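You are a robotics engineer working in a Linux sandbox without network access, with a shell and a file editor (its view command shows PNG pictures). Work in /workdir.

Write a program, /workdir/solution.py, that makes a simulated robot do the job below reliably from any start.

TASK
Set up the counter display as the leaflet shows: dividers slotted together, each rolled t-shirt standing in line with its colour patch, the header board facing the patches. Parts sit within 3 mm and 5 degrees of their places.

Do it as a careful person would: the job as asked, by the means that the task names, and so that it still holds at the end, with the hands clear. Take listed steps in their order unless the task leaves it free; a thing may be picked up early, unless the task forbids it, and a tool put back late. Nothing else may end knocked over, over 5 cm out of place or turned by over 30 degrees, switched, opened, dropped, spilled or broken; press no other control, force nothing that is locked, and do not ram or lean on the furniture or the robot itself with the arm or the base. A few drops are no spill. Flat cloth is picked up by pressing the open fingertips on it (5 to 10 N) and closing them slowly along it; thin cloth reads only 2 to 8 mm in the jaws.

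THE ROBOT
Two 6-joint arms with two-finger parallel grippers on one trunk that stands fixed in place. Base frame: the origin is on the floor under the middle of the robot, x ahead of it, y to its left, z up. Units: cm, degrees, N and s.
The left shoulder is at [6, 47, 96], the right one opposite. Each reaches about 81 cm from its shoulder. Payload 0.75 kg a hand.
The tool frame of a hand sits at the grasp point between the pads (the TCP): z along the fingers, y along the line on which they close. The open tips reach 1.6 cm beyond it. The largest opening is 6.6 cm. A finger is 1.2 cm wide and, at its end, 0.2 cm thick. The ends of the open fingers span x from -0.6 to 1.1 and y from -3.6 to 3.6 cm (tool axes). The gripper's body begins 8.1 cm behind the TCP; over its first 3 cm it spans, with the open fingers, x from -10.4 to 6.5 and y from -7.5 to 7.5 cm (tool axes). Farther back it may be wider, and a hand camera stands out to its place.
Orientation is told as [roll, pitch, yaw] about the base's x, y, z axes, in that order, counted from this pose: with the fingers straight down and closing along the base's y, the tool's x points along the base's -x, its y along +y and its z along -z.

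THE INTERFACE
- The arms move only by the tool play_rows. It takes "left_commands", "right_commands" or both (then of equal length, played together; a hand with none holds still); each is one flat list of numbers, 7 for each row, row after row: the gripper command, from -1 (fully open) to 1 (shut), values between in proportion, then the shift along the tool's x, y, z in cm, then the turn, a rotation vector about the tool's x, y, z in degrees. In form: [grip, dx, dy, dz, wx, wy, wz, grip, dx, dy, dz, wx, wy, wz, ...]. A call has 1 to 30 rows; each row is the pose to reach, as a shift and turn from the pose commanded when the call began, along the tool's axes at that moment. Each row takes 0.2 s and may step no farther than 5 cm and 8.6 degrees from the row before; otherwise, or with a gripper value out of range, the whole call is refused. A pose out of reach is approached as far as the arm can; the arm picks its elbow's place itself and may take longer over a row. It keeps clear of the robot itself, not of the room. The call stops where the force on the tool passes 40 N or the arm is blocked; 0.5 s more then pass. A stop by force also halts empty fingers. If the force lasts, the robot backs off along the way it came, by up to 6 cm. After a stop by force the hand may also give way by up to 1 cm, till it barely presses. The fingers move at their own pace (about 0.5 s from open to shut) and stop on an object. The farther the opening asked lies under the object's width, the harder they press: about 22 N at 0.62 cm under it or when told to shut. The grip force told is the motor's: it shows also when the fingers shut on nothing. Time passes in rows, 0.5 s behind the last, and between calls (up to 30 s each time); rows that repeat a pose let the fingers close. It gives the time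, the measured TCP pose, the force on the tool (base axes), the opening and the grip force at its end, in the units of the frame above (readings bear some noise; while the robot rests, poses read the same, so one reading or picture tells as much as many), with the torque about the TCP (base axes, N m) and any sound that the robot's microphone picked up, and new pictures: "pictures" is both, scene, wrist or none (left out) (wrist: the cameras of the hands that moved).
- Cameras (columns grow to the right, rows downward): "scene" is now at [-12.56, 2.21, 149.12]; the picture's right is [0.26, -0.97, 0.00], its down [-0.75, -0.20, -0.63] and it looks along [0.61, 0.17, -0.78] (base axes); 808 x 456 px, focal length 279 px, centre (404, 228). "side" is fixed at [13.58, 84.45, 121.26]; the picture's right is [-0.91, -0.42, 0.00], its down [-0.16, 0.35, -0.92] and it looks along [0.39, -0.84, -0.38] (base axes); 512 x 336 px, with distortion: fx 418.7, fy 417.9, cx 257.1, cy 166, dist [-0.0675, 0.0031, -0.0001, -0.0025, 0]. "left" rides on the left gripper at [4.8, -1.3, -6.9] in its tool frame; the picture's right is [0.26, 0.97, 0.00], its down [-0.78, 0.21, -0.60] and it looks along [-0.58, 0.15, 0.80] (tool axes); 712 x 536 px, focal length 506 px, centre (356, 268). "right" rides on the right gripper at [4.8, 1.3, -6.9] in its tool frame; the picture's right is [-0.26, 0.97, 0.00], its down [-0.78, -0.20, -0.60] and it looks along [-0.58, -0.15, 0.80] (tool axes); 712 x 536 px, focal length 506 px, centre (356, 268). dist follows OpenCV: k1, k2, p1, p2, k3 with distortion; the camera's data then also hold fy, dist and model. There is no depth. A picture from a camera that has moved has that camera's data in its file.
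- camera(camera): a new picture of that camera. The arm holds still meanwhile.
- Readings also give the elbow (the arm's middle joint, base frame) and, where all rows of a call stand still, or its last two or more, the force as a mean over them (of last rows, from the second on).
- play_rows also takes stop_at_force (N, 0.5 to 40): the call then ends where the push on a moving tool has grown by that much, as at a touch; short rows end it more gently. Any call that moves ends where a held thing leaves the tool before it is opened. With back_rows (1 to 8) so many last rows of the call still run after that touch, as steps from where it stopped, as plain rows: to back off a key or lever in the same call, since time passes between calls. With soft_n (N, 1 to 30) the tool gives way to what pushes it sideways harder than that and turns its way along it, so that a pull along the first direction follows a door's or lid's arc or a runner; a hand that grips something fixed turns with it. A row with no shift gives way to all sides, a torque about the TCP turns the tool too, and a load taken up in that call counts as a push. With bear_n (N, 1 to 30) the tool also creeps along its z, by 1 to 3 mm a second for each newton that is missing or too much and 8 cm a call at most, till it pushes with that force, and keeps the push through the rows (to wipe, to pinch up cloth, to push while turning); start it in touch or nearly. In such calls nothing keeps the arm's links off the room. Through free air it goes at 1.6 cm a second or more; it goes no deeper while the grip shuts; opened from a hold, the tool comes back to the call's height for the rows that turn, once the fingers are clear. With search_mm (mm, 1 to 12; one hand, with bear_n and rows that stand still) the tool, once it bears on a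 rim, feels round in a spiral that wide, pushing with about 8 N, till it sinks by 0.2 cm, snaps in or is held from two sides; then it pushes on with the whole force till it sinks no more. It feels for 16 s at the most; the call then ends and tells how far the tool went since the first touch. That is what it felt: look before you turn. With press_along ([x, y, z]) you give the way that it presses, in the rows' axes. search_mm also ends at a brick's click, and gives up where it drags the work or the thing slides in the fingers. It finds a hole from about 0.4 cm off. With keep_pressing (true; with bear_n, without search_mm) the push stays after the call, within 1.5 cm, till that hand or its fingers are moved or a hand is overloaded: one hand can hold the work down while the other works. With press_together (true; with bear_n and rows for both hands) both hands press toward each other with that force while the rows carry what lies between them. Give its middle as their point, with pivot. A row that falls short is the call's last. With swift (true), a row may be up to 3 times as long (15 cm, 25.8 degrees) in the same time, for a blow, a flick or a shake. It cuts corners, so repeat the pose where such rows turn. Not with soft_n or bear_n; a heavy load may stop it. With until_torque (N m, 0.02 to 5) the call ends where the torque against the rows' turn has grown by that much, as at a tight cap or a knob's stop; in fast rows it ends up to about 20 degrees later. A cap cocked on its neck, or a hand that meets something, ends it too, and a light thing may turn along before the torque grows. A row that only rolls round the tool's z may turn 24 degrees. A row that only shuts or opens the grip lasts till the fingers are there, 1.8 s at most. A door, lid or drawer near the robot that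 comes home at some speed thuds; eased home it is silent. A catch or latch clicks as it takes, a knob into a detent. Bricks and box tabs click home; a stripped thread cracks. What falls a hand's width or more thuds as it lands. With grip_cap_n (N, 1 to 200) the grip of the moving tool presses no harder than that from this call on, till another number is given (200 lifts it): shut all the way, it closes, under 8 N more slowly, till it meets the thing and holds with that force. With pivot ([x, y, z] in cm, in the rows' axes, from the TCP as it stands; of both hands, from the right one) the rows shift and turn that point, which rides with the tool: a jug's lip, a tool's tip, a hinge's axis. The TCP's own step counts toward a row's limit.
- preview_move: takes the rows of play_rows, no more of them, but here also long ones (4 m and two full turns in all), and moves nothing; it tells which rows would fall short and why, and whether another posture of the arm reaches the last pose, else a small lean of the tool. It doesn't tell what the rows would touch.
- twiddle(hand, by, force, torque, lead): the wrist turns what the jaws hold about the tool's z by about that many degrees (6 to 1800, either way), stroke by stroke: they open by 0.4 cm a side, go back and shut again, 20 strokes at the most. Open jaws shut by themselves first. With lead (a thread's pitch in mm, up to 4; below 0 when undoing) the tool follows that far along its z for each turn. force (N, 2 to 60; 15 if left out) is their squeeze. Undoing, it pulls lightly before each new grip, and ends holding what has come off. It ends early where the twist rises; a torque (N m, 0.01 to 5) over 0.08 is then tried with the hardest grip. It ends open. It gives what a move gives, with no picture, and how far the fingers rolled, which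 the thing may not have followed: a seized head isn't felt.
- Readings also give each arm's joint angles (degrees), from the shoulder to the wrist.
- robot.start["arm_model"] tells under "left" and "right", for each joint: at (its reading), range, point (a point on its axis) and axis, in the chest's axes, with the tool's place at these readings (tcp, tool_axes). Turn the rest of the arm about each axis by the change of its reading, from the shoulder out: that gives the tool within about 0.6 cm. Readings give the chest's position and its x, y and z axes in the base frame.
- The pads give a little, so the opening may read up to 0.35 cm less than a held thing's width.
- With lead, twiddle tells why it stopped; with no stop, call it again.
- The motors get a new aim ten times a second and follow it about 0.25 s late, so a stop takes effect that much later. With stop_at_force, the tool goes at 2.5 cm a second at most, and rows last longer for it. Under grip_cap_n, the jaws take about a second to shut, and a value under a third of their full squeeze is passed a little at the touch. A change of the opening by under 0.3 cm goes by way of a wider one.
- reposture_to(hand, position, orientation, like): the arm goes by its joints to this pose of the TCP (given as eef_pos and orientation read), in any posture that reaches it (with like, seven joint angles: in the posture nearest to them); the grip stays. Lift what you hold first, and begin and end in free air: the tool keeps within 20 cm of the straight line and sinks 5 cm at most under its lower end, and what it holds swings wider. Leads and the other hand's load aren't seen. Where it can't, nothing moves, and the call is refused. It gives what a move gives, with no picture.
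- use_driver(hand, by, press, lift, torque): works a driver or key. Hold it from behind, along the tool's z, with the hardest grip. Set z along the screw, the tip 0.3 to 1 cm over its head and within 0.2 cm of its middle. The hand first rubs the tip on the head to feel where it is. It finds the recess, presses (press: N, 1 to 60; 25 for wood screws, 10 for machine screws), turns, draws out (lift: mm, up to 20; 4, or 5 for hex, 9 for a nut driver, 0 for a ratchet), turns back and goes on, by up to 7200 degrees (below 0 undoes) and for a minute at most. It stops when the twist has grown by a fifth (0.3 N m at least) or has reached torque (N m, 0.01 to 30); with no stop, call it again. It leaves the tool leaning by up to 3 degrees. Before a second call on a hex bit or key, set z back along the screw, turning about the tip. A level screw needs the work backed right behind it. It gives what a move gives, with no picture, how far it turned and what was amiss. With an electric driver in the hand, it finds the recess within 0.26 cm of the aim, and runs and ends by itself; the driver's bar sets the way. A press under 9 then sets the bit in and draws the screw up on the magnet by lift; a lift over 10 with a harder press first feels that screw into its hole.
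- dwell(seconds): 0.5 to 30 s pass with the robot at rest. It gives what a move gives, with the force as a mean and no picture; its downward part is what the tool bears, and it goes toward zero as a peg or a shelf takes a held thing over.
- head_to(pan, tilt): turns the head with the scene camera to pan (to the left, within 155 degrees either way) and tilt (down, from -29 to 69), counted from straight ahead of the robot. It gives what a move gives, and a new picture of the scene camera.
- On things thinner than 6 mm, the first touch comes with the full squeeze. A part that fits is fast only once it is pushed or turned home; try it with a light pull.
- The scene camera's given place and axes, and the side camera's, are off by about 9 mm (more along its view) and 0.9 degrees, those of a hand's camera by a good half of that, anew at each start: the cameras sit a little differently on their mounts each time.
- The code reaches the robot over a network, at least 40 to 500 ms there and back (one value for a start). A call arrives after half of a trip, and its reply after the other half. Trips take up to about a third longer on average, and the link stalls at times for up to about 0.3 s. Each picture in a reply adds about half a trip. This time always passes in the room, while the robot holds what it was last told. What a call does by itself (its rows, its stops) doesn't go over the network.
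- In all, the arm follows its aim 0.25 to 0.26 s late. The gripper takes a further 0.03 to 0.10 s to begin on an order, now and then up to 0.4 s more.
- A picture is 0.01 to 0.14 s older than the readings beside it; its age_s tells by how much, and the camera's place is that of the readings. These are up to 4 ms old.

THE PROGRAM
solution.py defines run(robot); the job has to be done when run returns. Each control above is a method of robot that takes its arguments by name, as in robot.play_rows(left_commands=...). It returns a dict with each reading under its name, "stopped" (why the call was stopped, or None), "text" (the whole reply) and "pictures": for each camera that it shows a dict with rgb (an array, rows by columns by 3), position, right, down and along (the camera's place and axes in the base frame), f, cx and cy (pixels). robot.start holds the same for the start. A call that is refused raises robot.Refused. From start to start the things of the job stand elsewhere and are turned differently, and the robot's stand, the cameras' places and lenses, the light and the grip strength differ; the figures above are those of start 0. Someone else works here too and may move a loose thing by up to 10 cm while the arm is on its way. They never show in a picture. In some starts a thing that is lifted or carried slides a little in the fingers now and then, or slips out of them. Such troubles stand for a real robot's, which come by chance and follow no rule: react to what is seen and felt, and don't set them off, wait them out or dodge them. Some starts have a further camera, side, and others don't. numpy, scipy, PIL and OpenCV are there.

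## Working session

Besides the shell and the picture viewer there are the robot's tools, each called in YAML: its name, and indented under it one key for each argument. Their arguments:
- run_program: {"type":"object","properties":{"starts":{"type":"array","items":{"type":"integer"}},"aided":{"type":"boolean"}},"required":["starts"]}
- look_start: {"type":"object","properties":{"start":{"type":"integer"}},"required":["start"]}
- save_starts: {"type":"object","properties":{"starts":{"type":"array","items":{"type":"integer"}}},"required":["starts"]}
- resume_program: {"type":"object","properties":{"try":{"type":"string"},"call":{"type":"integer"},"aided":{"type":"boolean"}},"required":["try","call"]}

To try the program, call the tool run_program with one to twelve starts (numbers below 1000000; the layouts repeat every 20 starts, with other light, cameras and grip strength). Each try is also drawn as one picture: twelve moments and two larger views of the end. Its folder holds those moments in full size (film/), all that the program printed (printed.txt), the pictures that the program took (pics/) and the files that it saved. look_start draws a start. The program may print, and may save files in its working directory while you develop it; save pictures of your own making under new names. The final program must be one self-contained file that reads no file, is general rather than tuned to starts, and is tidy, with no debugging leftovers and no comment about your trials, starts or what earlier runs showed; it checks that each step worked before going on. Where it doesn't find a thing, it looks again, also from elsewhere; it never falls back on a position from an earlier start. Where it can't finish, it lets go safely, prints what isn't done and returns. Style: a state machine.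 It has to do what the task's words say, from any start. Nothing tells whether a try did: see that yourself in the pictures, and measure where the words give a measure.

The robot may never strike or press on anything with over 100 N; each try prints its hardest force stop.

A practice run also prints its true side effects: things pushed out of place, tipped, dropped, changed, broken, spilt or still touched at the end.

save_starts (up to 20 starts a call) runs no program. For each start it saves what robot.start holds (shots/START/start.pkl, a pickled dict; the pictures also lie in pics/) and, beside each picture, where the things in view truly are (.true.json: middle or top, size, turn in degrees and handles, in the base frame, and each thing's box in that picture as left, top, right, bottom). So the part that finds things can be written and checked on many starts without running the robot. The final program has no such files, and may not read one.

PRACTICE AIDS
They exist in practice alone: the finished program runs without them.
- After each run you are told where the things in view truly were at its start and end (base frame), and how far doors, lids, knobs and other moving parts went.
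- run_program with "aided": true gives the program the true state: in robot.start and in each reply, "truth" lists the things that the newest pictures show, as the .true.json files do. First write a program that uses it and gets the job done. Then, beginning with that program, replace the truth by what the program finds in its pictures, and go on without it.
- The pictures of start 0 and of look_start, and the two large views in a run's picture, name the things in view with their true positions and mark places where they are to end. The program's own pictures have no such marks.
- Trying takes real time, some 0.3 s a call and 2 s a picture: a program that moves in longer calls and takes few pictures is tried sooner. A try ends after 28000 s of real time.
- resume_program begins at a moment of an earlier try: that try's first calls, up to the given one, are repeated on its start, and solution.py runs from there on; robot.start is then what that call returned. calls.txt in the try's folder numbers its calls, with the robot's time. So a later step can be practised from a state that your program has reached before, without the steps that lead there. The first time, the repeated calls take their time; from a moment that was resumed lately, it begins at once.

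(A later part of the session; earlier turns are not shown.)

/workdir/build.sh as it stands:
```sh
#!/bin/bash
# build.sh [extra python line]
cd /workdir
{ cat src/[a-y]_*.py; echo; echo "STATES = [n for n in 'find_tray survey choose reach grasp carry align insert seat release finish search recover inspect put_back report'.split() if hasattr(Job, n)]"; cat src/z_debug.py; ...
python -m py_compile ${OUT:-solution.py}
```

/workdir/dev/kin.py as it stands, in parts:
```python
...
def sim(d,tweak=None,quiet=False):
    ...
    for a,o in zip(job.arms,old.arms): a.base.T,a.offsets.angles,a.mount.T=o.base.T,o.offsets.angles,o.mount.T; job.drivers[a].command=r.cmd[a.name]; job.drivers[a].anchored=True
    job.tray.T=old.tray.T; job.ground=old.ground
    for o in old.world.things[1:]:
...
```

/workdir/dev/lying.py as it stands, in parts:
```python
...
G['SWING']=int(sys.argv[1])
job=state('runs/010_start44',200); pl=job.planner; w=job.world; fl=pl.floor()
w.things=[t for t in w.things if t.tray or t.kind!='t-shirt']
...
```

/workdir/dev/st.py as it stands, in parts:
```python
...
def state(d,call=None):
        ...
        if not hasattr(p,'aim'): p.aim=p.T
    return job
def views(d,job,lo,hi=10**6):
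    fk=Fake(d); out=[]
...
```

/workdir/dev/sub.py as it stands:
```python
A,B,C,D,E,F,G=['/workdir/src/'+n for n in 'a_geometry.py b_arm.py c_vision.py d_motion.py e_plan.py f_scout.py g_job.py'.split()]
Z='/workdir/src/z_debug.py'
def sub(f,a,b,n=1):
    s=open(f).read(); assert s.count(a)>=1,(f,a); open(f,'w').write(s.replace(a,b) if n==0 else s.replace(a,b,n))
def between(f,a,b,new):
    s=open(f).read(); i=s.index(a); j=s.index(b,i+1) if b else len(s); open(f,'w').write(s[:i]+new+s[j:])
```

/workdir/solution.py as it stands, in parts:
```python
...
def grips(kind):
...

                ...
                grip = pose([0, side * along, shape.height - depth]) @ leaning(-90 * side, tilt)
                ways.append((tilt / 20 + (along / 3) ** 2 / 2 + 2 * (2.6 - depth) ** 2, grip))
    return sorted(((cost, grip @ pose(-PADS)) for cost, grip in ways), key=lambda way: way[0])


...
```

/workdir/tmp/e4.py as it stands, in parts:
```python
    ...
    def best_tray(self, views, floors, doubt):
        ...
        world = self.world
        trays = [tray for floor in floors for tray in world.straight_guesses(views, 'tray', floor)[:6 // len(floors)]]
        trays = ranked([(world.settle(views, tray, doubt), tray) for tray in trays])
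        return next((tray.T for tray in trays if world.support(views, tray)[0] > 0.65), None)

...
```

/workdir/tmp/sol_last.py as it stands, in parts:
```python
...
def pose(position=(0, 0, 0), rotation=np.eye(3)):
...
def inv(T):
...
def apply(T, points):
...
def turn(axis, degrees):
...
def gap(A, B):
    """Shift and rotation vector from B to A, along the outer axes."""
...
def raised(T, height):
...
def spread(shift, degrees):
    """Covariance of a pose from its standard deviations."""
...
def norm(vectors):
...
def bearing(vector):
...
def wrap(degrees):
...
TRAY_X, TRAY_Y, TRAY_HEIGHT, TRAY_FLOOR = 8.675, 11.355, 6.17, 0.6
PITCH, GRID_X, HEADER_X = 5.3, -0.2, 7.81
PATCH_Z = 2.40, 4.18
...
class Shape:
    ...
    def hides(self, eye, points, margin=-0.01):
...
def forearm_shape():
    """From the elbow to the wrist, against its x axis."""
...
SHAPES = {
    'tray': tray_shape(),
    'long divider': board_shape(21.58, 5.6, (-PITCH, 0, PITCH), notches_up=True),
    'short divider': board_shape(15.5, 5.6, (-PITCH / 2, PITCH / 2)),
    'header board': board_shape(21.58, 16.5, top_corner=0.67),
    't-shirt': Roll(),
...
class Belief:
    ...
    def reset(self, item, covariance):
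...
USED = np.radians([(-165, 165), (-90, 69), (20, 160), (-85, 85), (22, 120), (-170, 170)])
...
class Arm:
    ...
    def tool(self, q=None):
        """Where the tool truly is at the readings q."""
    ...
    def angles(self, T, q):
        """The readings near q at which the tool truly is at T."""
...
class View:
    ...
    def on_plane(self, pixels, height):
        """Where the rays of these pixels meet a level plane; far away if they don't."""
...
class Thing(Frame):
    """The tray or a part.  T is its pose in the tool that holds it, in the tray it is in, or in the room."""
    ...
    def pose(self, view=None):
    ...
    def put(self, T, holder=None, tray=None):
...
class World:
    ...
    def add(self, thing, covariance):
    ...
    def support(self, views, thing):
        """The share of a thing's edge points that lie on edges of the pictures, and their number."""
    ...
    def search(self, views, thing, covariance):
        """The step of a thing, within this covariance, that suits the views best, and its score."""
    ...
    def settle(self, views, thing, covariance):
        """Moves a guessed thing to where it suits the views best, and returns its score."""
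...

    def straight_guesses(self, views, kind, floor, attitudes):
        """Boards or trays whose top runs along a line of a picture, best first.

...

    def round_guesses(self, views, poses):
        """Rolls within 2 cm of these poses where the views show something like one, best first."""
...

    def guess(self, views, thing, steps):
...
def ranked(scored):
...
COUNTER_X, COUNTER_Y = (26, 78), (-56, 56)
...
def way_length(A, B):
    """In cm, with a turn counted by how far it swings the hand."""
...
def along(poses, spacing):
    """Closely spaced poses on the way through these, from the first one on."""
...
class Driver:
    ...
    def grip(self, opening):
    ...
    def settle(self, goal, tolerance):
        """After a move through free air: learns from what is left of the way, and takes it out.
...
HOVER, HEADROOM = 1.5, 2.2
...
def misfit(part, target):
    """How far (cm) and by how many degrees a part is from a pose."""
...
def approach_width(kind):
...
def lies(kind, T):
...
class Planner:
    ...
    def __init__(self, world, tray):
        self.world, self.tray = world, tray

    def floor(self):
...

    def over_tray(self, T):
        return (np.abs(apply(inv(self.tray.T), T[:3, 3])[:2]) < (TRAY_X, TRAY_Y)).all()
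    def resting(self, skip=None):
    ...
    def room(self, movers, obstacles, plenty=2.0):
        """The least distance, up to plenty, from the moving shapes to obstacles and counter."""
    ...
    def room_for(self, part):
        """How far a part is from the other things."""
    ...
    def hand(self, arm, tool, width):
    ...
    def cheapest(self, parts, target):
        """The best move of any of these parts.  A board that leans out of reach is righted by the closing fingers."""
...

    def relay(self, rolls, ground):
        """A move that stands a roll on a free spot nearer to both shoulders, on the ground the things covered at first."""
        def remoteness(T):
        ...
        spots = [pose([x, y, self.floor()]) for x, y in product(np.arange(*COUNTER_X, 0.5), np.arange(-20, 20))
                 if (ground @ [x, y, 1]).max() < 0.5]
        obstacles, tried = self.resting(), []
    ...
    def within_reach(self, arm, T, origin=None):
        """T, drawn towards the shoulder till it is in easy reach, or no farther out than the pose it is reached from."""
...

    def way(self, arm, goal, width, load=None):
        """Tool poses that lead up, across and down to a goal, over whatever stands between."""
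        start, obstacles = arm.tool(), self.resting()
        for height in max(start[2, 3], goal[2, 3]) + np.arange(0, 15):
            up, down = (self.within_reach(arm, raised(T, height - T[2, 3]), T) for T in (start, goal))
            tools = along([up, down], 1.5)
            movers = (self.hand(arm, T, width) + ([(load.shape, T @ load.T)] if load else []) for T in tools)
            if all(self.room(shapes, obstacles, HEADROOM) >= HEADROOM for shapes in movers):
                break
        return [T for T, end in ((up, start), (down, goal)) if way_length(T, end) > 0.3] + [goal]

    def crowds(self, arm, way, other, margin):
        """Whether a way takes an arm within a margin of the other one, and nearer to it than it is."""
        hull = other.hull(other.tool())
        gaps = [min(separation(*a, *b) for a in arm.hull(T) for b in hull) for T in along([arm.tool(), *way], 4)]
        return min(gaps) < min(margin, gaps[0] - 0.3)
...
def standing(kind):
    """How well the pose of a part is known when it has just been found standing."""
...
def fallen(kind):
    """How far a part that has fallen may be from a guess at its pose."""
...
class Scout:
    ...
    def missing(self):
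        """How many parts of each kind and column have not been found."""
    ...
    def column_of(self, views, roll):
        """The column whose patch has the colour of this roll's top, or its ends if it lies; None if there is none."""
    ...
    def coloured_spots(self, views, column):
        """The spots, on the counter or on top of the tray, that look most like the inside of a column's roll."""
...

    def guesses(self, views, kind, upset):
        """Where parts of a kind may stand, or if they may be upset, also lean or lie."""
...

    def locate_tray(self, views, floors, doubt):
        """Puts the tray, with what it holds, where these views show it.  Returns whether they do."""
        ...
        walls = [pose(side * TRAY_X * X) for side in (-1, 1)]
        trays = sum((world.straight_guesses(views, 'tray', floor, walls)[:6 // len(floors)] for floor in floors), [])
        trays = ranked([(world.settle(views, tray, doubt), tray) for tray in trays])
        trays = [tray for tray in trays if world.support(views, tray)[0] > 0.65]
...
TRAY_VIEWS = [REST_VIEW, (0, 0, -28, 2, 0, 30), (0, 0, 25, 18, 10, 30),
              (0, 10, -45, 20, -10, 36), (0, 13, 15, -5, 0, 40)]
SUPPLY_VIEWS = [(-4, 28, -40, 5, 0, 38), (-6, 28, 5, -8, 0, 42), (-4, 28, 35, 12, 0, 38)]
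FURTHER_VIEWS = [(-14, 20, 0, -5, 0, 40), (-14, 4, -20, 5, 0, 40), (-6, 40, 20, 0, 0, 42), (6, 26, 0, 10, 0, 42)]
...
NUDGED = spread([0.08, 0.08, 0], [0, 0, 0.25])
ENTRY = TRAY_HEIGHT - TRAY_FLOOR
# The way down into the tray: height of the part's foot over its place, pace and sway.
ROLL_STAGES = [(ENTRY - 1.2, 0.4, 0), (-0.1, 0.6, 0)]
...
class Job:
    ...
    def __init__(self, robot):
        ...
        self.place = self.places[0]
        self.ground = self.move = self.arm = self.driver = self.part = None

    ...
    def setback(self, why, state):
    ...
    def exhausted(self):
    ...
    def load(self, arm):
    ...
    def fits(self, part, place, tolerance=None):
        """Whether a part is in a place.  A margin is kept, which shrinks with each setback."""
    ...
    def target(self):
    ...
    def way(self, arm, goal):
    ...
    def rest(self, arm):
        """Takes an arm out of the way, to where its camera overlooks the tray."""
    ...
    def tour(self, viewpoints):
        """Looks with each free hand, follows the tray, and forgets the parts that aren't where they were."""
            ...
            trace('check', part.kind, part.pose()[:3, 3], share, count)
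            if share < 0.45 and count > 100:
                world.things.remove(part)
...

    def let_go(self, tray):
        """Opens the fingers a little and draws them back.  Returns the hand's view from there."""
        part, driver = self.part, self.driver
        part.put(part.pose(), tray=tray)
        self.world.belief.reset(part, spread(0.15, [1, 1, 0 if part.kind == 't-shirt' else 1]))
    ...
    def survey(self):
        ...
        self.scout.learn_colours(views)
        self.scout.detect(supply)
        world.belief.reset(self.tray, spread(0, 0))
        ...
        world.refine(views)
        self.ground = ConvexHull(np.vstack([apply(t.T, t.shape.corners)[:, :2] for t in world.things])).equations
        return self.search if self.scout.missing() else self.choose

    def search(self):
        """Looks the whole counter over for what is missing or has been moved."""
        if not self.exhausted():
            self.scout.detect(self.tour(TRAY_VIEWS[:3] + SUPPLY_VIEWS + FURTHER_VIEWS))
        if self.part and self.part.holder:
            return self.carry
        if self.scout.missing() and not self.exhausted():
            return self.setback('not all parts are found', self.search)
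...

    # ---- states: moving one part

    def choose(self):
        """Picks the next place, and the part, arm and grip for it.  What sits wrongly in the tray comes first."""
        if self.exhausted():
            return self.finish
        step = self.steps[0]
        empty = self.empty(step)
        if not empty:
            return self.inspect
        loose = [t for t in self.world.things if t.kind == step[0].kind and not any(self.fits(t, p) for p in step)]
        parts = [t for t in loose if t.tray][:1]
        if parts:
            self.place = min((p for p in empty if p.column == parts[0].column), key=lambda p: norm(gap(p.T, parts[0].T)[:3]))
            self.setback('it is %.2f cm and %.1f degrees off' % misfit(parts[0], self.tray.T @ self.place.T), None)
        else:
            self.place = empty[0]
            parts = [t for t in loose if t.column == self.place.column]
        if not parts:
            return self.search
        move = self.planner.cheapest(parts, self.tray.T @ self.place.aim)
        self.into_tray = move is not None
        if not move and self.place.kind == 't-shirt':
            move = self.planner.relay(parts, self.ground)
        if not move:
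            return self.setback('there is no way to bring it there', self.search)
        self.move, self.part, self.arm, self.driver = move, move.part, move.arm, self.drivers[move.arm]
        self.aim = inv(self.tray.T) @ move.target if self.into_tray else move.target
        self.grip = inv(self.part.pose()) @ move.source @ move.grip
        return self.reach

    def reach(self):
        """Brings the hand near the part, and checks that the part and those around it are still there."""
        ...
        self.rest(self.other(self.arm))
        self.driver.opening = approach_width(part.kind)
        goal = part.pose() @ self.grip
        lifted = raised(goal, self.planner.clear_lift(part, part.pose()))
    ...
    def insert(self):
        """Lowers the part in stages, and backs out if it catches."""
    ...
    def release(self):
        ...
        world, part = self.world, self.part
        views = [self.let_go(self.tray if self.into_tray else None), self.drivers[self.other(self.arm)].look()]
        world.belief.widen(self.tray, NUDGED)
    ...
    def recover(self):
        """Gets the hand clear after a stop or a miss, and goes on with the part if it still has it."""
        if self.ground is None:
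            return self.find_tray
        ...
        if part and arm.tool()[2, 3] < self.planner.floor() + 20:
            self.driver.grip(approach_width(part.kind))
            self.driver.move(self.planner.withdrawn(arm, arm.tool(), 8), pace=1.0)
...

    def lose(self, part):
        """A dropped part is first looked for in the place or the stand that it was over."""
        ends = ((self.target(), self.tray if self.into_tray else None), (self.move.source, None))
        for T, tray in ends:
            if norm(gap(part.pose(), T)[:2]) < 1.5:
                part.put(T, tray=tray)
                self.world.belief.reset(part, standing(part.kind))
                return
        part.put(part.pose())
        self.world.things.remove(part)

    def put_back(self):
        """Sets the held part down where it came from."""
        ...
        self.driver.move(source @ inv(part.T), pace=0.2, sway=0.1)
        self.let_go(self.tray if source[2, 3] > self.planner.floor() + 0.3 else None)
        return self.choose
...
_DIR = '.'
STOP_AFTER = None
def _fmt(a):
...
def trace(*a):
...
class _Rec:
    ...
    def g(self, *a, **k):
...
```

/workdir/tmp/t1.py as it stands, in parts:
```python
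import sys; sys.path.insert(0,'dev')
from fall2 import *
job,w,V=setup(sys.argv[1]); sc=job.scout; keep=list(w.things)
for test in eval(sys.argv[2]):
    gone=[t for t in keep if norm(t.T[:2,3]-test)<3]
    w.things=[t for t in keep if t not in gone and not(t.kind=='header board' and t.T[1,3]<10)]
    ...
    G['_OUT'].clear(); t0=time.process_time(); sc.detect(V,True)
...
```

```bash
cd /workdir && python - <<'E'
import sys; sys.path.insert(0,'dev')
from sub import *
between(C,"    def straight_guesses(","    def round_guesses(",'''    def straight_guesses(self, views, kind, floor, attitudes, allowed):
        """Boards or trays, with their foot at an allowed point, whose top runs along a line of a picture; best first.

        attitudes are the poses that the thing may have below such a line, if that runs along y over the origin."""
        shape, guesses = SHAPES[kind], []
        for view in views:
            segments = view.segments().reshape(-1, 2)
            for attitude in attitudes:
                for a, b in view.on_plane(segments, floor + apply(attitude, shape.height * Z)[2]).reshape(-1, 2, 3):
                    spare = shape.length - norm(b - a)
                    if -2 < spare < shape.length - 4:
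                        T = pose([*(a + b)[:2] / 2, floor]) @ turn(Z, wrap(2 * (bearing(b - a) - 90)) / 2) @ attitude
                        slides = np.outer(np.linspace(-1, 1, 61) * (spare / 2 + 1), np.eye(6)[1])
                        guesses += [self.guess([view], Thing(kind, T), slides)] if allowed(T[:3, 3]) else []
        return ranked(guesses)

''')
between(F,"    def guesses(","    def locate_tray(",'''    def standing_guesses(self, views, kind):
        floor = self.planner.floor()
        if kind != 't-shirt':
            return self.world.straight_guesses(views, kind, floor, [np.eye(4)], on_counter)
        spots = product(np.arange(*COUNTER_X, 4), np.arange(*COUNTER_Y, 4))
        return self.world.round_guesses(views, [pose([x, y, floor]) for x, y in spots])

    def fallen_guesses(self, views, kind):
        """Boards that sit high or lean in the rack; rolls that lie, or stand in or on the tray."""
        floor, height = self.planner.floor(), SHAPES[kind].height
        if kind != 't-shirt':
            attitudes = [pose([-height * np.sin(np.radians(lean)), 0, z]) @ turn(Y, lean)
                         for z, lean in product((0, 1.2), range(-36, 37, 12))]
            return self.world.straight_guesses(views, kind, floor, attitudes, partial(self.planner.on_ground, margin=2.5))
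        spots = [spot for k, column in self.missing() if k == kind for spot in self.coloured_spots(views, column)]
        poses = [pose(spot) @ turn(Z, yaw) @ turn(Y, 90) @ pose(-height / 2 * Z)
                 for spot, yaw in product(spots, range(0, 180, 15))]
        poses += [raised(self.tray.T @ place.T, z) for place in self.places if place.kind == kind for z in (0, ENTRY)]
        return self.world.round_guesses(views, poses)

    def candidates(self, views, kind, upset):
        """The likeliest parts of a kind that are where nothing else is known to be, with their scores."""
        world, tried = self.world, []
        count = sum(n for (k, _), n in self.missing().items() if k == kind)
        for part in (self.fallen_guesses if upset else self.standing_guesses)(views, kind):
            if len(tried) > 6 + 2 * count:
                return
            if all(norm(part.T[:2, 3] - spot) > 0.7 for spot in tried) and self.planner.room_for(part) > -0.1:
                tried.append(part.T[:2, 3])
                if upset:
                    world.settle(views, part, fallen(kind))
                yield world.settle(views, part, standing(kind)), part

    def detect(self, views, upsets):
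        """Adds the missing parts that these views show, standing or also upset; each one found tells what it hides."""
        world, known = self.world, 0
        while len(world.things) > known:
            known = len(world.things)
            searches = product(sorted({kind for kind, _ in self.missing()}), sorted({False, upsets}))
            for part in ranked([c for kind, upset in searches for c in self.candidates(views, kind, upset)]):
                if part.kind == 't-shirt':
                    part.column = self.column_of(views, part)
                if (part.kind, part.column) in self.missing() and self.planner.room_for(part) > 0:
                    share, count = world.support(views, part)
                    trace('found', part.kind, part.T[:3, 3], bearing(part.T[:3, 0]), part.T[:3, 2], share, count, part.column)
                    if share > 0.65 and count > 60:
                        part.put(part.T, tray=self.tray if self.planner.over_tray(part.T) else None)
                        world.add(part, standing(part.kind))

''')
sub(F,'''        trays = sum((world.straight_guesses(views, 'tray', floor, walls)[:6 // len(floors)] for floor in floors), [])
''','''        trays = [tray for floor in floors
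                 for tray in world.straight_guesses(views, 'tray', floor, walls, on_counter)[:6 // len(floors)]]
''')
sub(E,"        self.world, self.tray = world, tray\n","        self.world, self.tray, self.ground = world, tray, None\n")
sub(E,'''    def over_tray(self''','''    def mark_ground(self):
        """Notes the ground that the things cover: the only part of the counter that is known to be free of others."""
        corners = np.vstack([apply(thing.pose(), thing.shape.corners) for thing in self.world.things])
        self.ground = ConvexHull(corners[:, :2]).equations

    def on_ground(self, point, margin):
        return (self.ground @ [*point[:2], 1]).max() < margin

    def over_tray(self''')
sub(E,'''    def relay(self, rolls, ground):
        """A move that stands a roll on a free spot nearer to both shoulders, on the ground the things covered at first."""''','''    def relay(self, rolls):
        """A move that stands a roll up on a free spot, or brings it to one that is nearer to both shoulders."""''')
sub(E,"if (ground @ [x, y, 1]).max() < 0.5]","if self.on_ground([x, y], 0.5)]")
sub(G,"ENTRY = TRAY_HEIGHT - TRAY_FLOOR\n","")
sub(A,"PITCH, GRID_X, HEADER_X =","ENTRY = TRAY_HEIGHT - TRAY_FLOOR\nPITCH, GRID_X, HEADER_X =")
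sub(G,"self.ground = self.move = self.arm","self.move = self.arm")
sub(G,"self.scout.detect(supply)","self.scout.detect(supply, upsets=False)")
sub(G,"        self.ground = ConvexHull(np.vstack([apply(t.T, t.shape.corners)[:, :2] for t in world.things])).equations\n","        self.planner.mark_ground()\n")
sub(G,"if self.ground is None:","if self.planner.ground is None:")
between(G,"    def search(self):","    # ---- states: moving",'''    def search(self):
        """Looks the whole counter over for what is missing or has been moved."""
        if not self.exhausted():
            self.scout.detect(self.tour(TRAY_VIEWS[:3] + SUPPLY_VIEWS + FURTHER_VIEWS), upsets=True)
        return self.carry if self.part and self.part.holder else self.choose

''')
between(G,"    def choose(self):","    def reach(self):",'''    def choose(self):
        """Picks the next place, and the part, arm and grip for it.  What sits wrongly in the tray comes first."""
        if self.exhausted():
            return self.finish
        step = self.steps[0]
        empty = self.empty(step)
        if not empty:
            return self.inspect
        loose = [t for t in self.world.things if t.kind == step[0].kind and not any(self.fits(t, p) for p in step)]
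        for part in [t for t in loose if t.tray][:1]:
            self.place = min((p for p in empty if p.column == part.column), key=lambda p: norm(gap(p.T, part.T)[:3]))
            self.setback('it is %.2f cm and %.1f degrees off' % misfit(part, self.tray.T @ self.place.T), None)
            loose, empty = [part], [self.place]
        for place in empty:
            parts = [t for t in loose if t.column == place.column]
            move = self.planner.cheapest([t for t in parts if not lies(t.kind, t.pose())], self.tray.T @ place.aim)
            self.into_tray = move is not None
            if not move and parts and place.kind == 't-shirt':
                move = self.planner.relay(parts)
            if move:
                self.place, self.move, self.part, self.arm = place, move, move.part, move.arm
                self.driver = self.drivers[move.arm]
                self.aim = inv(self.tray.T) @ move.target if self.into_tray else move.target
                self.grip = inv(self.part.pose()) @ move.source @ move.grip
                return self.reach
        self.place = empty[0]
        return self.setback('no part is found that can be brought there', self.search)

''')
sub(G,"        self.driver.opening = approach_width(part.kind)\n        goal","        self.driver.opening = self.move.width\n        goal")
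sub(G,"            self.driver.grip(approach_width(part.kind))","            self.driver.grip(self.move.width)")
between(G,"    def lose(self","    def put_back(",'''    def lose(self, part):
        """A board dropped on its way into the tray is looked for along that way; anything else, all over."""
        if part.kind != 't-shirt' and norm(gap(part.pose(), self.target())[:2]) < 1.5:
            part.put(self.target(), tray=self.tray)
            self.world.belief.reset(part, spread([0.1, 0.2, 1.5], [3, 1, 0.5]))
        else:
            part.put(part.pose())
            self.world.things.remove(part)

''')
sub(G,"self.let_go(self.tray if source[2, 3] > self.planner.floor() + 0.3 else None)","self.let_go()")
sub(G,"    def let_go(self, tray):","    def let_go(self):")
sub(G,"part.put(part.pose(), tray=tray)","part.put(part.pose(), tray=self.tray if self.planner.over_tray(part.pose()) else None)")
sub(G,"self.let_go(self.tray if self.into_tray else None)","self.let_go()")
sub(G,"            if share < 0.45 and count > 100:","            if share < (0.45 if part.tray else 0.68) and count > 100:")
sub('/workdir/dev/kin.py',"job.ground=old.ground","job.planner.ground=getattr(old,'ground',None) if hasattr(old,'ground') else old.planner.ground")
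sub('/workdir/dev/st.py',"    return job\n","    if hasattr(job,'ground'): job.planner.ground=job.ground\n    for a in job.arms: a.forearm=forearm_shape()\n    return job\n")
E
grep -h "check " runs/010_*/trace.txt | awk '{print $(NF-1), $NF, $3}' | sort -n | awk '$2>100' | head -12
sed -i 's/for t in w.things+gone if t.kind!=.tray.\] if gone/for t in w.things+gone if t.kind!="tray"] if 0/; s/^    sc.places=.*/    sc.places=sum(leaflet(),[])/' tmp/t1.py
(python tmp/t1.py 011_start2 '[(38.8,33),(59.8,33)]' > tmp/f2.txt 2>&1 & python tmp/t1.py 011_start8 '[(38.8,33.4),(64.7,33.4)]' > tmp/f8.txt 2>&1; wait); cat tmp/f2.txt tmp/f8.txt | cut -c1-150
```

```text
0.39 2018 header
0.74 1939 header
0.74 1952 header
0.75 1956 header
0.75 1983 header
0.78 553 header
0.79 234 t-shirt
0.79 327 short
0.79 579 header
0.79 610 header
0.79 619 header
0.80 335 short
Still running in the background as job /tmp/bash_jobs.1000/9f0b271aa838 (pid 12156).
```

```bash
cd /workdir; cat tmp/f2.txt tmp/f8.txt | cut -c1-150
```

```text
(38.8, 33) ['short divider'] 281 s Counter({('header board', None): 1})
  0 found short divider [38.77 33.14 75.89] 1.19 [0.06 -0.09 0.99] 0.89 1277 None
  0 found t-shirt [73.56 -31.08 76.05] 137.80 [-0.76 0.62 0.17] 0.82 608 0
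(59.8, 33) ['long divider'] 284 s Counter({('header board', None): 1})
  0 found long divider [59.73 32.92 75.11] -0.11 [-0.01 -0.00 1.00] 0.82 2373 None
  0 found t-shirt [73.50 -31.08 76.07] 137.05 [-0.76 0.63 0.17] 0.82 609 0
(38.8, 33.4) ['short divider'] 94 s Counter()
  0 found short divider [44.54 33.75 76.65] 0.64 [0.00 -0.01 1.00] 0.70 1560 None
(64.7, 33.4) ['header board'] 82 s Counter()
  0 found header board [64.68 33.36 75.98] 0.44 [0.35 0.01 0.94] 0.88 1751 None
```

```bash
cd /workdir && cat > dev/kinlie.py <<'E'
"""Kinematic test: one roll lies somewhere; the job stands it up."""
import sys; sys.path.insert(0,'/workdir/dev')
from kin import *
import kin
rng=np.random.default_rng(int(sys.argv[1]))
for trial in range(int(sys.argv[2])):
    def tweak(g,job):
        pose,turn,X,Y,Z,norm=[g[k] for k in 'pose turn X Y Z norm'.split()]
        w=job.world; rolls=[t for t in w.things if t.kind=='t-shirt']; rolls.sort(key=lambda t:t.column)
        n=rng.integers(3,12)
        for t,p in zip(rolls[:n],job.steps[2]): t.put(job.tray.T@p.T,tray=job.tray)
        part=rolls[n]
        while True:
            part.T=pose([rng.uniform(38,66),rng.uniform(-38,-10),job.planner.floor()+2.2])@turn(Z,rng.uniform(0,360))@turn(Y,90)@pose(-4.5*Z)
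            if job.planner.room_for(part)>0.2: break
        job.steps=job.steps[2:]; job.steps[0]=[p for p in job.steps[0] if p.column==part.column][-1:]
        others=[t for t in rolls if t is not part]
        for t in others: t.kind='t-shirt'; t.column=None if t.column==part.column and not t.tray else t.column
        for t in others: t.tray and t.put(t.pose())
        for t in others: t.column=None
        for a in job.arms: job.rest(a)
        print('lying at',g['apply'](part.T,4.5*Z),'dir %.0f'%g['bearing'](part.T[:3,2]),'placed',n)
        g['STOP_AFTER']=lambda j,name:name=='release' or (name=='choose' and j.place.setbacks)
    sim('runs/010_start44',tweak)
E
(timeout 560 python dev/kinlie.py 1 7 > tmp/f2.txt 2>&1 & timeout 560 python dev/kinlie.py 2 7 > tmp/f8.txt 2>&1; wait); cat tmp/f2.txt tmp/f8.txt | cut -c1-200 | sed 's/ at \[[ 0-9.]*\]$//; s/ at \[[ 0-9.]*\] $//' | grep -v "^runs"
```

```text
lying at [ 64.61 -33.96  77.43] dir -18 placed 7
  2 == plan right t-2 [68.88 -35.39 77.43] -> [38.50 0.00 75.23] cost 3.55 tilt 50 grip [1.04 0.00 7.58] yaw [-18.49 150.00] str [49.10 58.18] q 46 83 -59 40; 63 44 -50 88;
  8 STAND BY left 58 moved
 13 STAND BY left 43 moved
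 min [ 26. -35.  34. -59.  40. -82.]
 max [ 78.6  62.9 114.8  -0.   99.7  82.    5.3   0. ]
lying at [ 59.1  -22.93  77.43] dir 119 placed 7
  2 == plan right t-2 [56.94 -18.98 77.43] -> [38.50 0.00 75.23] cost 4.69 tilt 60 grip [-0.80 0.00 7.91] yaw [-61.30 -20.00] str [57.81 55.51] q 62 46 31 75; 58 59 -63 80;
  9 STAND BY left 58 moved
 12 STAND BY left 43 moved
 min [  7. -35.  34. -63.  55.   9.]
 max [ 82.3  62.2 114.8  30.7 103.2 115.2   6.2   0. ]
lying at [ 49.29 -32.3   77.43] dir 94 placed 7
t-shirt at (-5.5, -2.6) in the tray: the part catches on its way in
t-shirt at (-5.5, -2.6) in the tray: the part catches on its way in
t-shirt at (-5.5, -2.6) in the tray: the part catches on its way in
t-shirt at (-5.5, -2.6) in the tray: the part catches on its way in
t-shirt at (-5.5, -2.6) in the tray: the part catches on its way in
t-shirt at (-5.5, -2.6) in the tray: the part catches on its way in
  2 == plan right t-2 [48.94 -27.82 77.43] -> [38.50 0.00 75.23] cost 3.98 tilt 50 grip [-0.65 0.00 8.04] yaw [-85.57 110.00] str [47.43 49.67] q 44 88 40 69; 44 81 61 55;
 33 SETBACK t-shirt at (-5.5, -2.6) in the tray the part catches on its way in
 57 SETBACK t-shirt at (-5.5, -2.6) in the tray the part catches on its way in
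 81 SETBACK t-shirt at (-5.5, -2.6) in the tray the part catches on its way in
105 SETBACK t-shirt at (-5.5, -2.6) in the tray the part catches on its way in
129 SETBACK t-shirt at (-5.5, -2.6) in the tray the part catches on its way in
153 SETBACK t-shirt at (-5.5, -2.6) in the tray the part catches on its way in
 min [ -8. -14.  66.  -5.  54.   9.]
 max [ 56.1  44.1 114.8  61.1 102.4 175.    6.9   0. ]
lying at [ 59.01 -30.15  77.43] dir 175 placed 10
  2 == plan right t-3 [63.49 -30.57 77.43] -> [39.00 -10.00 75.23] cost 6.98 tilt 70 grip [1.14 0.00 7.19] yaw [-5.33 130.00] str [45.53 56.46] q 37 94 -0 28; 64 54 -60 104;
  7 STAND BY left 58 moved
 12 STAND BY left 43 moved
 min [ 19. -35.  34. -64.  28. -66.]
 max [ 76.5  69.4 114.8  -0.  116.5  52.    5.3   0. ]
lying at [ 64.93 -17.71  77.43] dir -165 placed 4
t-shirt at (-5.5, 2.6) in the tray: no part is found that can be brought there
  2 SETBACK t-shirt at (-5.5, 2.6) in the tray no part is found that can be brought there
 min [ 43. -14.  66.  -5.  55.   9.]
 max [ 56.1  21.2 114.8  -0.   94.   52.    5.3   0. ]
lying at [ 45.75 -33.5   77.43] dir -11 placed 11
  2 == plan right t-3 [41.33 -32.66 77.43] -> [38.50 0.00 75.23] cost 2.10 tilt 50 grip [-0.65 0.00 8.04] yaw [-10.83 110.00] str [55.95 49.67] q 59 56 18 101; 44 81 61 55;
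 min [   6.  -14.   33.   -5.   54. -109.]
 max [ 56.1  64.1 114.8  60.8 126.   52.    6.1   0.1]
lying at [ 60.95 -18.87  77.43] dir -77 placed 6
  2 == plan right t-2 [59.91 -14.49 77.43] -> [38.50 0.00 75.23] cost 4.53 tilt 50 grip [1.04 0.00 7.58] yaw [103.35 150.00] str [57.20 58.18] q 62 50 42 67; 63 44 -50 88;
  8 STAND BY left 58 moved
 11 STAND BY left 43 moved
 min [   8.  -35.   34.  -51.   52. -113.]
 max [ 78.6  62.9 114.8  42.5 101.2  52.   11.6   0. ]
lying at [ 46.36 -15.2   77.43] dir 33 placed 10
  2 == plan right t-3 [50.13 -12.74 77.43] -> [38.50 0.00 75.23] cost 12.32 tilt 55 grip [1.07 0.00 7.49] yaw [33.09 150.00] str [38.30 58.43] q 32 113 -84 26; 65 42 -55 90;
  7 STAND BY left 58 moved
 10 STAND BY left 43 moved
 min [ 43. -35.  35. -84.  26. -80.]
 max [ 80.1  65.8 121.   -0.  100.9  83.6   6.6   0. ]
lying at [ 56.74 -26.16  77.43] dir -132 placed 5
  2 == plan right t-1 [59.75 -22.82 77.43] -> [39.00 -10.00 75.23] cost 6.63 tilt 65 grip [1.12 0.00 7.29] yaw [47.95 130.00] str [45.00 55.96] q 36 95 25 30; 61 56 -56 101;
  7 STAND BY left 58 moved
 10 STAND BY left 43 moved
 min [ 14. -35.  35. -61.  30. -69.]
 max [ 75.8  68.1 114.8  24.8 114.6  52.    5.3   0. ]
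lying at [ 57.13 -27.03  77.43] dir 67 placed 11
  2 == plan right t-3 [58.85 -22.88 77.43] -> [38.50 0.00 75.23] cost 3.72 tilt 50 grip [1.04 0.00 7.58] yaw [67.41 150.00] str [47.88 58.18] q 44 87 52 51; 63 44 -50 88;
  8 STAND BY left 58 moved
 12 STAND BY left 43 moved
 min [ -1. -35.  34. -51.  51. -95.]
 max [ 78.6  62.9 114.8  52.4  99.8  52.    9.1   0. ]
lying at [ 47.69 -23.69  77.43] dir -39 placed 11
  2 == plan right t-3 [44.20 -20.85 77.43] -> [38.50 0.00 75.23] cost 2.78 tilt 50 grip [-0.65 0.00 8.04] yaw [-39.16 110.00] str [55.99 49.67] q 59 56 29 92; 44 81 61 55;
 min [  10.  -14.   34.   -5.   54. -109.]
 max [ 56.1  63.6 114.8  60.8 123.8  62.4   5.5   0. ]
lying at [ 46.91 -12.12  77.43] dir 170 placed 10
t-shirt at (-5.5, -7.9) in the tray: no part is found that can be brought there
  2 SETBACK t-shirt at (-5.5, -7.9) in the tray no part is found that can be brought there
 min [ 43. -14.  66.  -5.  55.   9.]
 max [ 56.1  21.2 114.8  -0.   94.   52.    5.3   0. ]
lying at [ 57.43 -35.    77.43] dir 38 placed 9
  2 == plan right t-3 [60.99 -32.25 77.43] -> [38.50 0.00 75.23] cost 4.76 tilt 55 grip [1.07 0.00 7.49] yaw [37.64 150.00] str [41.86 58.43] q 35 104 59 32; 65 42 -55 90;
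  8 STAND BY left 58 moved
 13 STAND BY left 43 moved
 min [ -4. -35.  35. -56.  32. -84.]
 max [ 80.1  65.8 114.8  59.  101.5  52.    6.1   0. ]
lying at [ 62.76 -18.97  77.43] dir -54 placed 11
  2 == plan right t-3 [60.14 -15.31 77.43] -> [38.50 0.00 75.23] cost 8.32 tilt 75 grip [-0.98 0.00 7.67] yaw [-54.27 -20.00] str [58.60 56.18] q 64 41 21 64; 65 55 -76 88;
  8 STAND BY left 58 moved
 12 STAND BY left 43 moved
 min [ 15. -35.  34. -76.  54.   9.]
 max [ 85.4  65.8 114.8  21.2  96.9 120.8   7.8   0. ]
```

```bash
cd /workdir && python - <<'E'
import sys; sys.path.insert(0,'dev')
from sub import *
between(E,"    def way(","    def crowds(",'''    def way(self, arm, goal, width, load=None):
        """Tool poses that lead up, across and down to a goal, over whatever stands between.

        Wide turns go by way of the joints' middle angles, so that the joints keep within their ranges."""
        start, obstacles = arm.tool(), self.resting()
        for height in max(start[2, 3], goal[2, 3]) + np.arange(0, 15):
            up, down = (arm.angles(self.within_reach(arm, raised(T, height - T[2, 3]), T), q).clip(*USED.T)
                        for T, q in ((start, arm.q), (goal, arm.zero)))
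            across = [arm.tool(q) for q in np.linspace(up, down, int(np.abs(down - up).max() / np.radians(110)) + 2)]
            movers = (self.hand(arm, T, width) + ([(load.shape, T @ load.T)] if load else []) for T in along(across, 1.5))
            if all(self.room(shapes, obstacles, HEADROOM) >= HEADROOM for shapes in movers):
                break
        return [T for T in across if min(way_length(T, start), way_length(T, goal)) > 0.3] + [goal]

''')
sub('/workdir/dev/kinlie.py',"name=='release' or","(name=='release' and [j.rest(a) for a in j.arms]) or")
E
(timeout 560 python dev/kinlie.py 1 7 > tmp/f2.txt 2>&1 & timeout 560 python dev/kin.py 010_start44 > tmp/f8.txt 2>&1; wait); cat tmp/f2.txt | cut -c1-200 | sed 's/ at \[[ 0-9.]*\] *$//' | grep -v "^runs\|STAND"; tail -4 tmp/f8.txt; grep -c BLOCK tmp/f2.txt tmp/f8.txt; grep plan tmp/f8.txt | cut -c1-120
```

```text
lying at [ 64.61 -33.96  77.43] dir -18 placed 7
  2 == plan right t-2 [68.88 -35.39 77.43] -> [38.50 0.00 75.23] cost 3.55 tilt 50 grip [1.04 0.00 7.58] yaw [-18.49 150.00] str [49.10 58.18] q 46 83 -59 40; 63 44 -50 88;
 min [ 26. -35.  34. -59.  40. -84.]
 max [ 78.6  62.9 114.8  -0.  108.7  82.    5.3   0. ]
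lying at [ 59.1  -22.93  77.43] dir 119 placed 7
  2 == plan right t-2 [56.94 -18.98 77.43] -> [38.50 0.00 75.23] cost 4.69 tilt 60 grip [-0.80 0.00 7.91] yaw [-61.30 -20.00] str [57.81 55.51] q 62 46 31 75; 58 59 -63 80;
 min [  7. -35.  34. -63.  52.   9.]
 max [ 82.3  62.2 114.8  30.7 103.2 115.2   8.1   0. ]
lying at [ 49.29 -32.3   77.43] dir 94 placed 7
  2 == plan right t-2 [48.94 -27.82 77.43] -> [38.50 0.00 75.23] cost 3.98 tilt 50 grip [-0.65 0.00 8.04] yaw [-85.57 110.00] str [47.43 49.67] q 44 88 40 69; 44 81 61 55;
 min [  -7.  -14.   66.   -5.   49. -109.]
 max [ 56.1  44.1 114.8  60.8 102.4  84.7   9.    0. ]
lying at [ 59.01 -30.15  77.43] dir 175 placed 10
  2 == plan right t-3 [63.49 -30.57 77.43] -> [39.00 -10.00 75.23] cost 6.98 tilt 70 grip [1.14 0.00 7.19] yaw [-5.33 130.00] str [45.53 56.46] q 37 94 -0 28; 64 54 -60 104;
 min [ 19. -35.  34. -68.  28. -77.]
 max [ 76.5  69.4 114.8  -0.  120.   52.    5.8   0. ]
lying at [ 64.93 -17.71  77.43] dir -165 placed 4
t-shirt at (-5.5, 2.6) in the tray: no part is found that can be brought there
  2 SETBACK t-shirt at (-5.5, 2.6) in the tray no part is found that can be brought there
 min [ 43. -14.  66.  -5.  55.   9.]
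 max [ 56.1  21.2 114.8  -0.   94.   52.    5.3   0. ]
lying at [ 45.75 -33.5   77.43] dir -11 placed 11
  2 == plan right t-3 [41.33 -32.66 77.43] -> [38.50 0.00 75.23] cost 2.10 tilt 50 grip [-0.65 0.00 8.04] yaw [-10.83 110.00] str [55.95 49.67] q 59 56 18 101; 44 81 61 55;
 min [   6.  -14.   33.   -5.   49. -109.]
 max [ 56.1  64.1 114.8  60.8 120.   52.    9.    0. ]
lying at [ 60.95 -18.87  77.43] dir -77 placed 6
  2 == plan right t-2 [59.91 -14.49 77.43] -> [38.50 0.00 75.23] cost 4.53 tilt 50 grip [1.04 0.00 7.58] yaw [103.35 150.00] str [57.20 58.18] q 62 50 42 67; 63 44 -50 88;
 min [   8.  -35.   34.  -52.   52. -113.]
 max [ 78.6  62.9 114.8  42.5 108.7  52.   11.6   0. ]
409 STAND BY right 58 moved
runs/010_start44 left 0 moves 20 t 1197 cpu 283 
 min [ -15.  -26.   27.  -37.   28. -114.] at [384.  47. 387. 327. 293.  24.] 
 max [ 64.9  65.4 127.1  64.2 106.9  67.4  12.8   0. ] at [408. 385. 294. 401. 384. 327. 384. 184.]
tmp/f2.txt:0
tmp/f8.txt:0
  0 == plan left lo [43.81 33.12 75.22] -> [54.04 4.11 75.83] cost 3.72 tilt 25 grip [-0.00 -2.69 4.12] yaw [-89.96 -89.
 22 == plan left lo [59.44 33.13 75.21] -> [48.74 4.11 75.83] cost 15.75 tilt 45 grip [-0.00 7.57 5.49] yaw [-89.97 -89.
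 54 == plan left sh [38.59 33.10 75.27] -> [51.39 9.41 75.83] cost 2.14 tilt 10 grip [0.00 0.60 4.14] yaw [-90.04 0.04] 
 75 == plan left sh [49.02 33.12 75.22] -> [51.39 4.11 75.83] cost 3.66 tilt 15 grip [0.00 4.49 4.14] yaw [-89.92 0.04] 
 97 == plan left sh [54.24 33.12 75.21] -> [51.40 -1.19 75.83] cost 5.96 tilt 25 grip [-0.00 4.19 4.12] yaw [-90.08 0.04
134 == plan right t-0 [61.63 -29.01 75.27] -> [38.50 0.00 75.23] cost 0.26 tilt 8 grip [0.14 0.00 7.43] yaw [40.00 60.00
149 == plan left t-0 [38.50 -0.00 75.13] -> [56.69 12.06 75.83] cost 1.96 tilt 16 grip [-0.01 0.00 8.24] yaw [-50.00 -29
168 == plan right t-0 [61.60 -21.19 75.23] -> [38.50 0.00 75.23] cost 0.59 tilt 12 grip [0.06 0.00 7.44] yaw [30.00 60.0
184 == plan left t-0 [38.50 -0.00 75.13] -> [51.39 12.06 75.83] cost 1.16 tilt 8 grip [0.14 0.00 8.23] yaw [-50.00 -29.9
203 == plan right t-0 [61.60 -13.38 75.25] -> [46.09 12.05 75.83] cost 7.55 tilt 40 grip [-0.48 0.00 8.14] yaw [70.00 50
220 == plan left t-1 [41.61 -13.41 75.25] -> [56.69 6.76 75.83] cost 5.87 tilt 36 grip [-0.40 0.00 8.17] yaw [-60.00 -79
239 == plan right t-1 [61.63 -36.80 75.24] -> [51.39 6.76 75.83] cost 6.45 tilt 40 grip [-0.48 0.00 8.14] yaw [60.00 50.
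258 == plan right t-1 [51.63 -28.98 75.26] -> [46.09 6.75 75.83] cost 4.65 tilt 32 grip [-0.33 0.00 8.19] yaw [70.00 40.
275 == plan right t-2 [51.63 -36.80 75.27] -> [56.70 1.46 75.83] cost 6.19 tilt 40 grip [-0.48 0.00 8.14] yaw [60.00 50.
293 == plan right t-2 [41.62 -36.78 75.24] -> [51.40 1.46 75.83] cost 4.29 tilt 32 grip [-0.33 0.00 8.19] yaw [70.00 40.
310 == plan right t-2 [41.62 -29.00 75.25] -> [46.10 1.45 75.83] cost 3.23 tilt 24 grip [-0.17 0.00 8.23] yaw [80.00 50.
326 == plan right t-3 [51.59 -13.40 75.26] -> [56.70 -3.84 75.83] cost 3.99 tilt 32 grip [-0.33 0.00 8.19] yaw [0.00 50.
342 == plan right t-3 [51.62 -21.19 75.25] -> [51.40 -3.84 75.83] cost 2.82 tilt 24 grip [-0.17 0.00 8.23] yaw [60.00 50
358 == plan right t-3 [41.62 -21.20 75.28] -> [46.10 -3.85 75.83] cost 3.01 tilt 20 grip [-0.09 0.00 8.24] yaw [80.00 50
384 == plan left he [64.62 33.14 75.22] -> [59.28 4.11 75.83] cost 9.77 tilt 60 grip [-0.00 4.80 14.71] yaw [-90.13 -89.
```

```bash
cd /workdir && python - <<'E'
import sys; sys.path.insert(0,'dev')
from sub import *
sub(E,"+ 2 * (2.6 - depth) ** 2","+ 3 * (2.6 - depth) ** 2")
E
cat > tmp/droptest2.py <<'E'
_rng = np.random.default_rng()
def DROP(job):
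    if job.place.setbacks or getattr(job.move, 'tested', 0): return None
    job.move.tested = 1
    kind = job.part.kind
    if _rng.random() > {'t-shirt': 0.17, 'header board': 0.4}.get(kind, 0.15): return None
    return int(_rng.integers(3, 14) if kind == 't-shirt' else _rng.integers(0, 2) if kind == 'header board' else _rng.integers(0, 4))
E
./build.sh "$(cat tmp/droptest2.py)"; mkdir -p bak/v5 && cp src/*.py bak/v5/; python -m pyflakes solution.py 2>/dev/null | head
```

```text
(no output)
```

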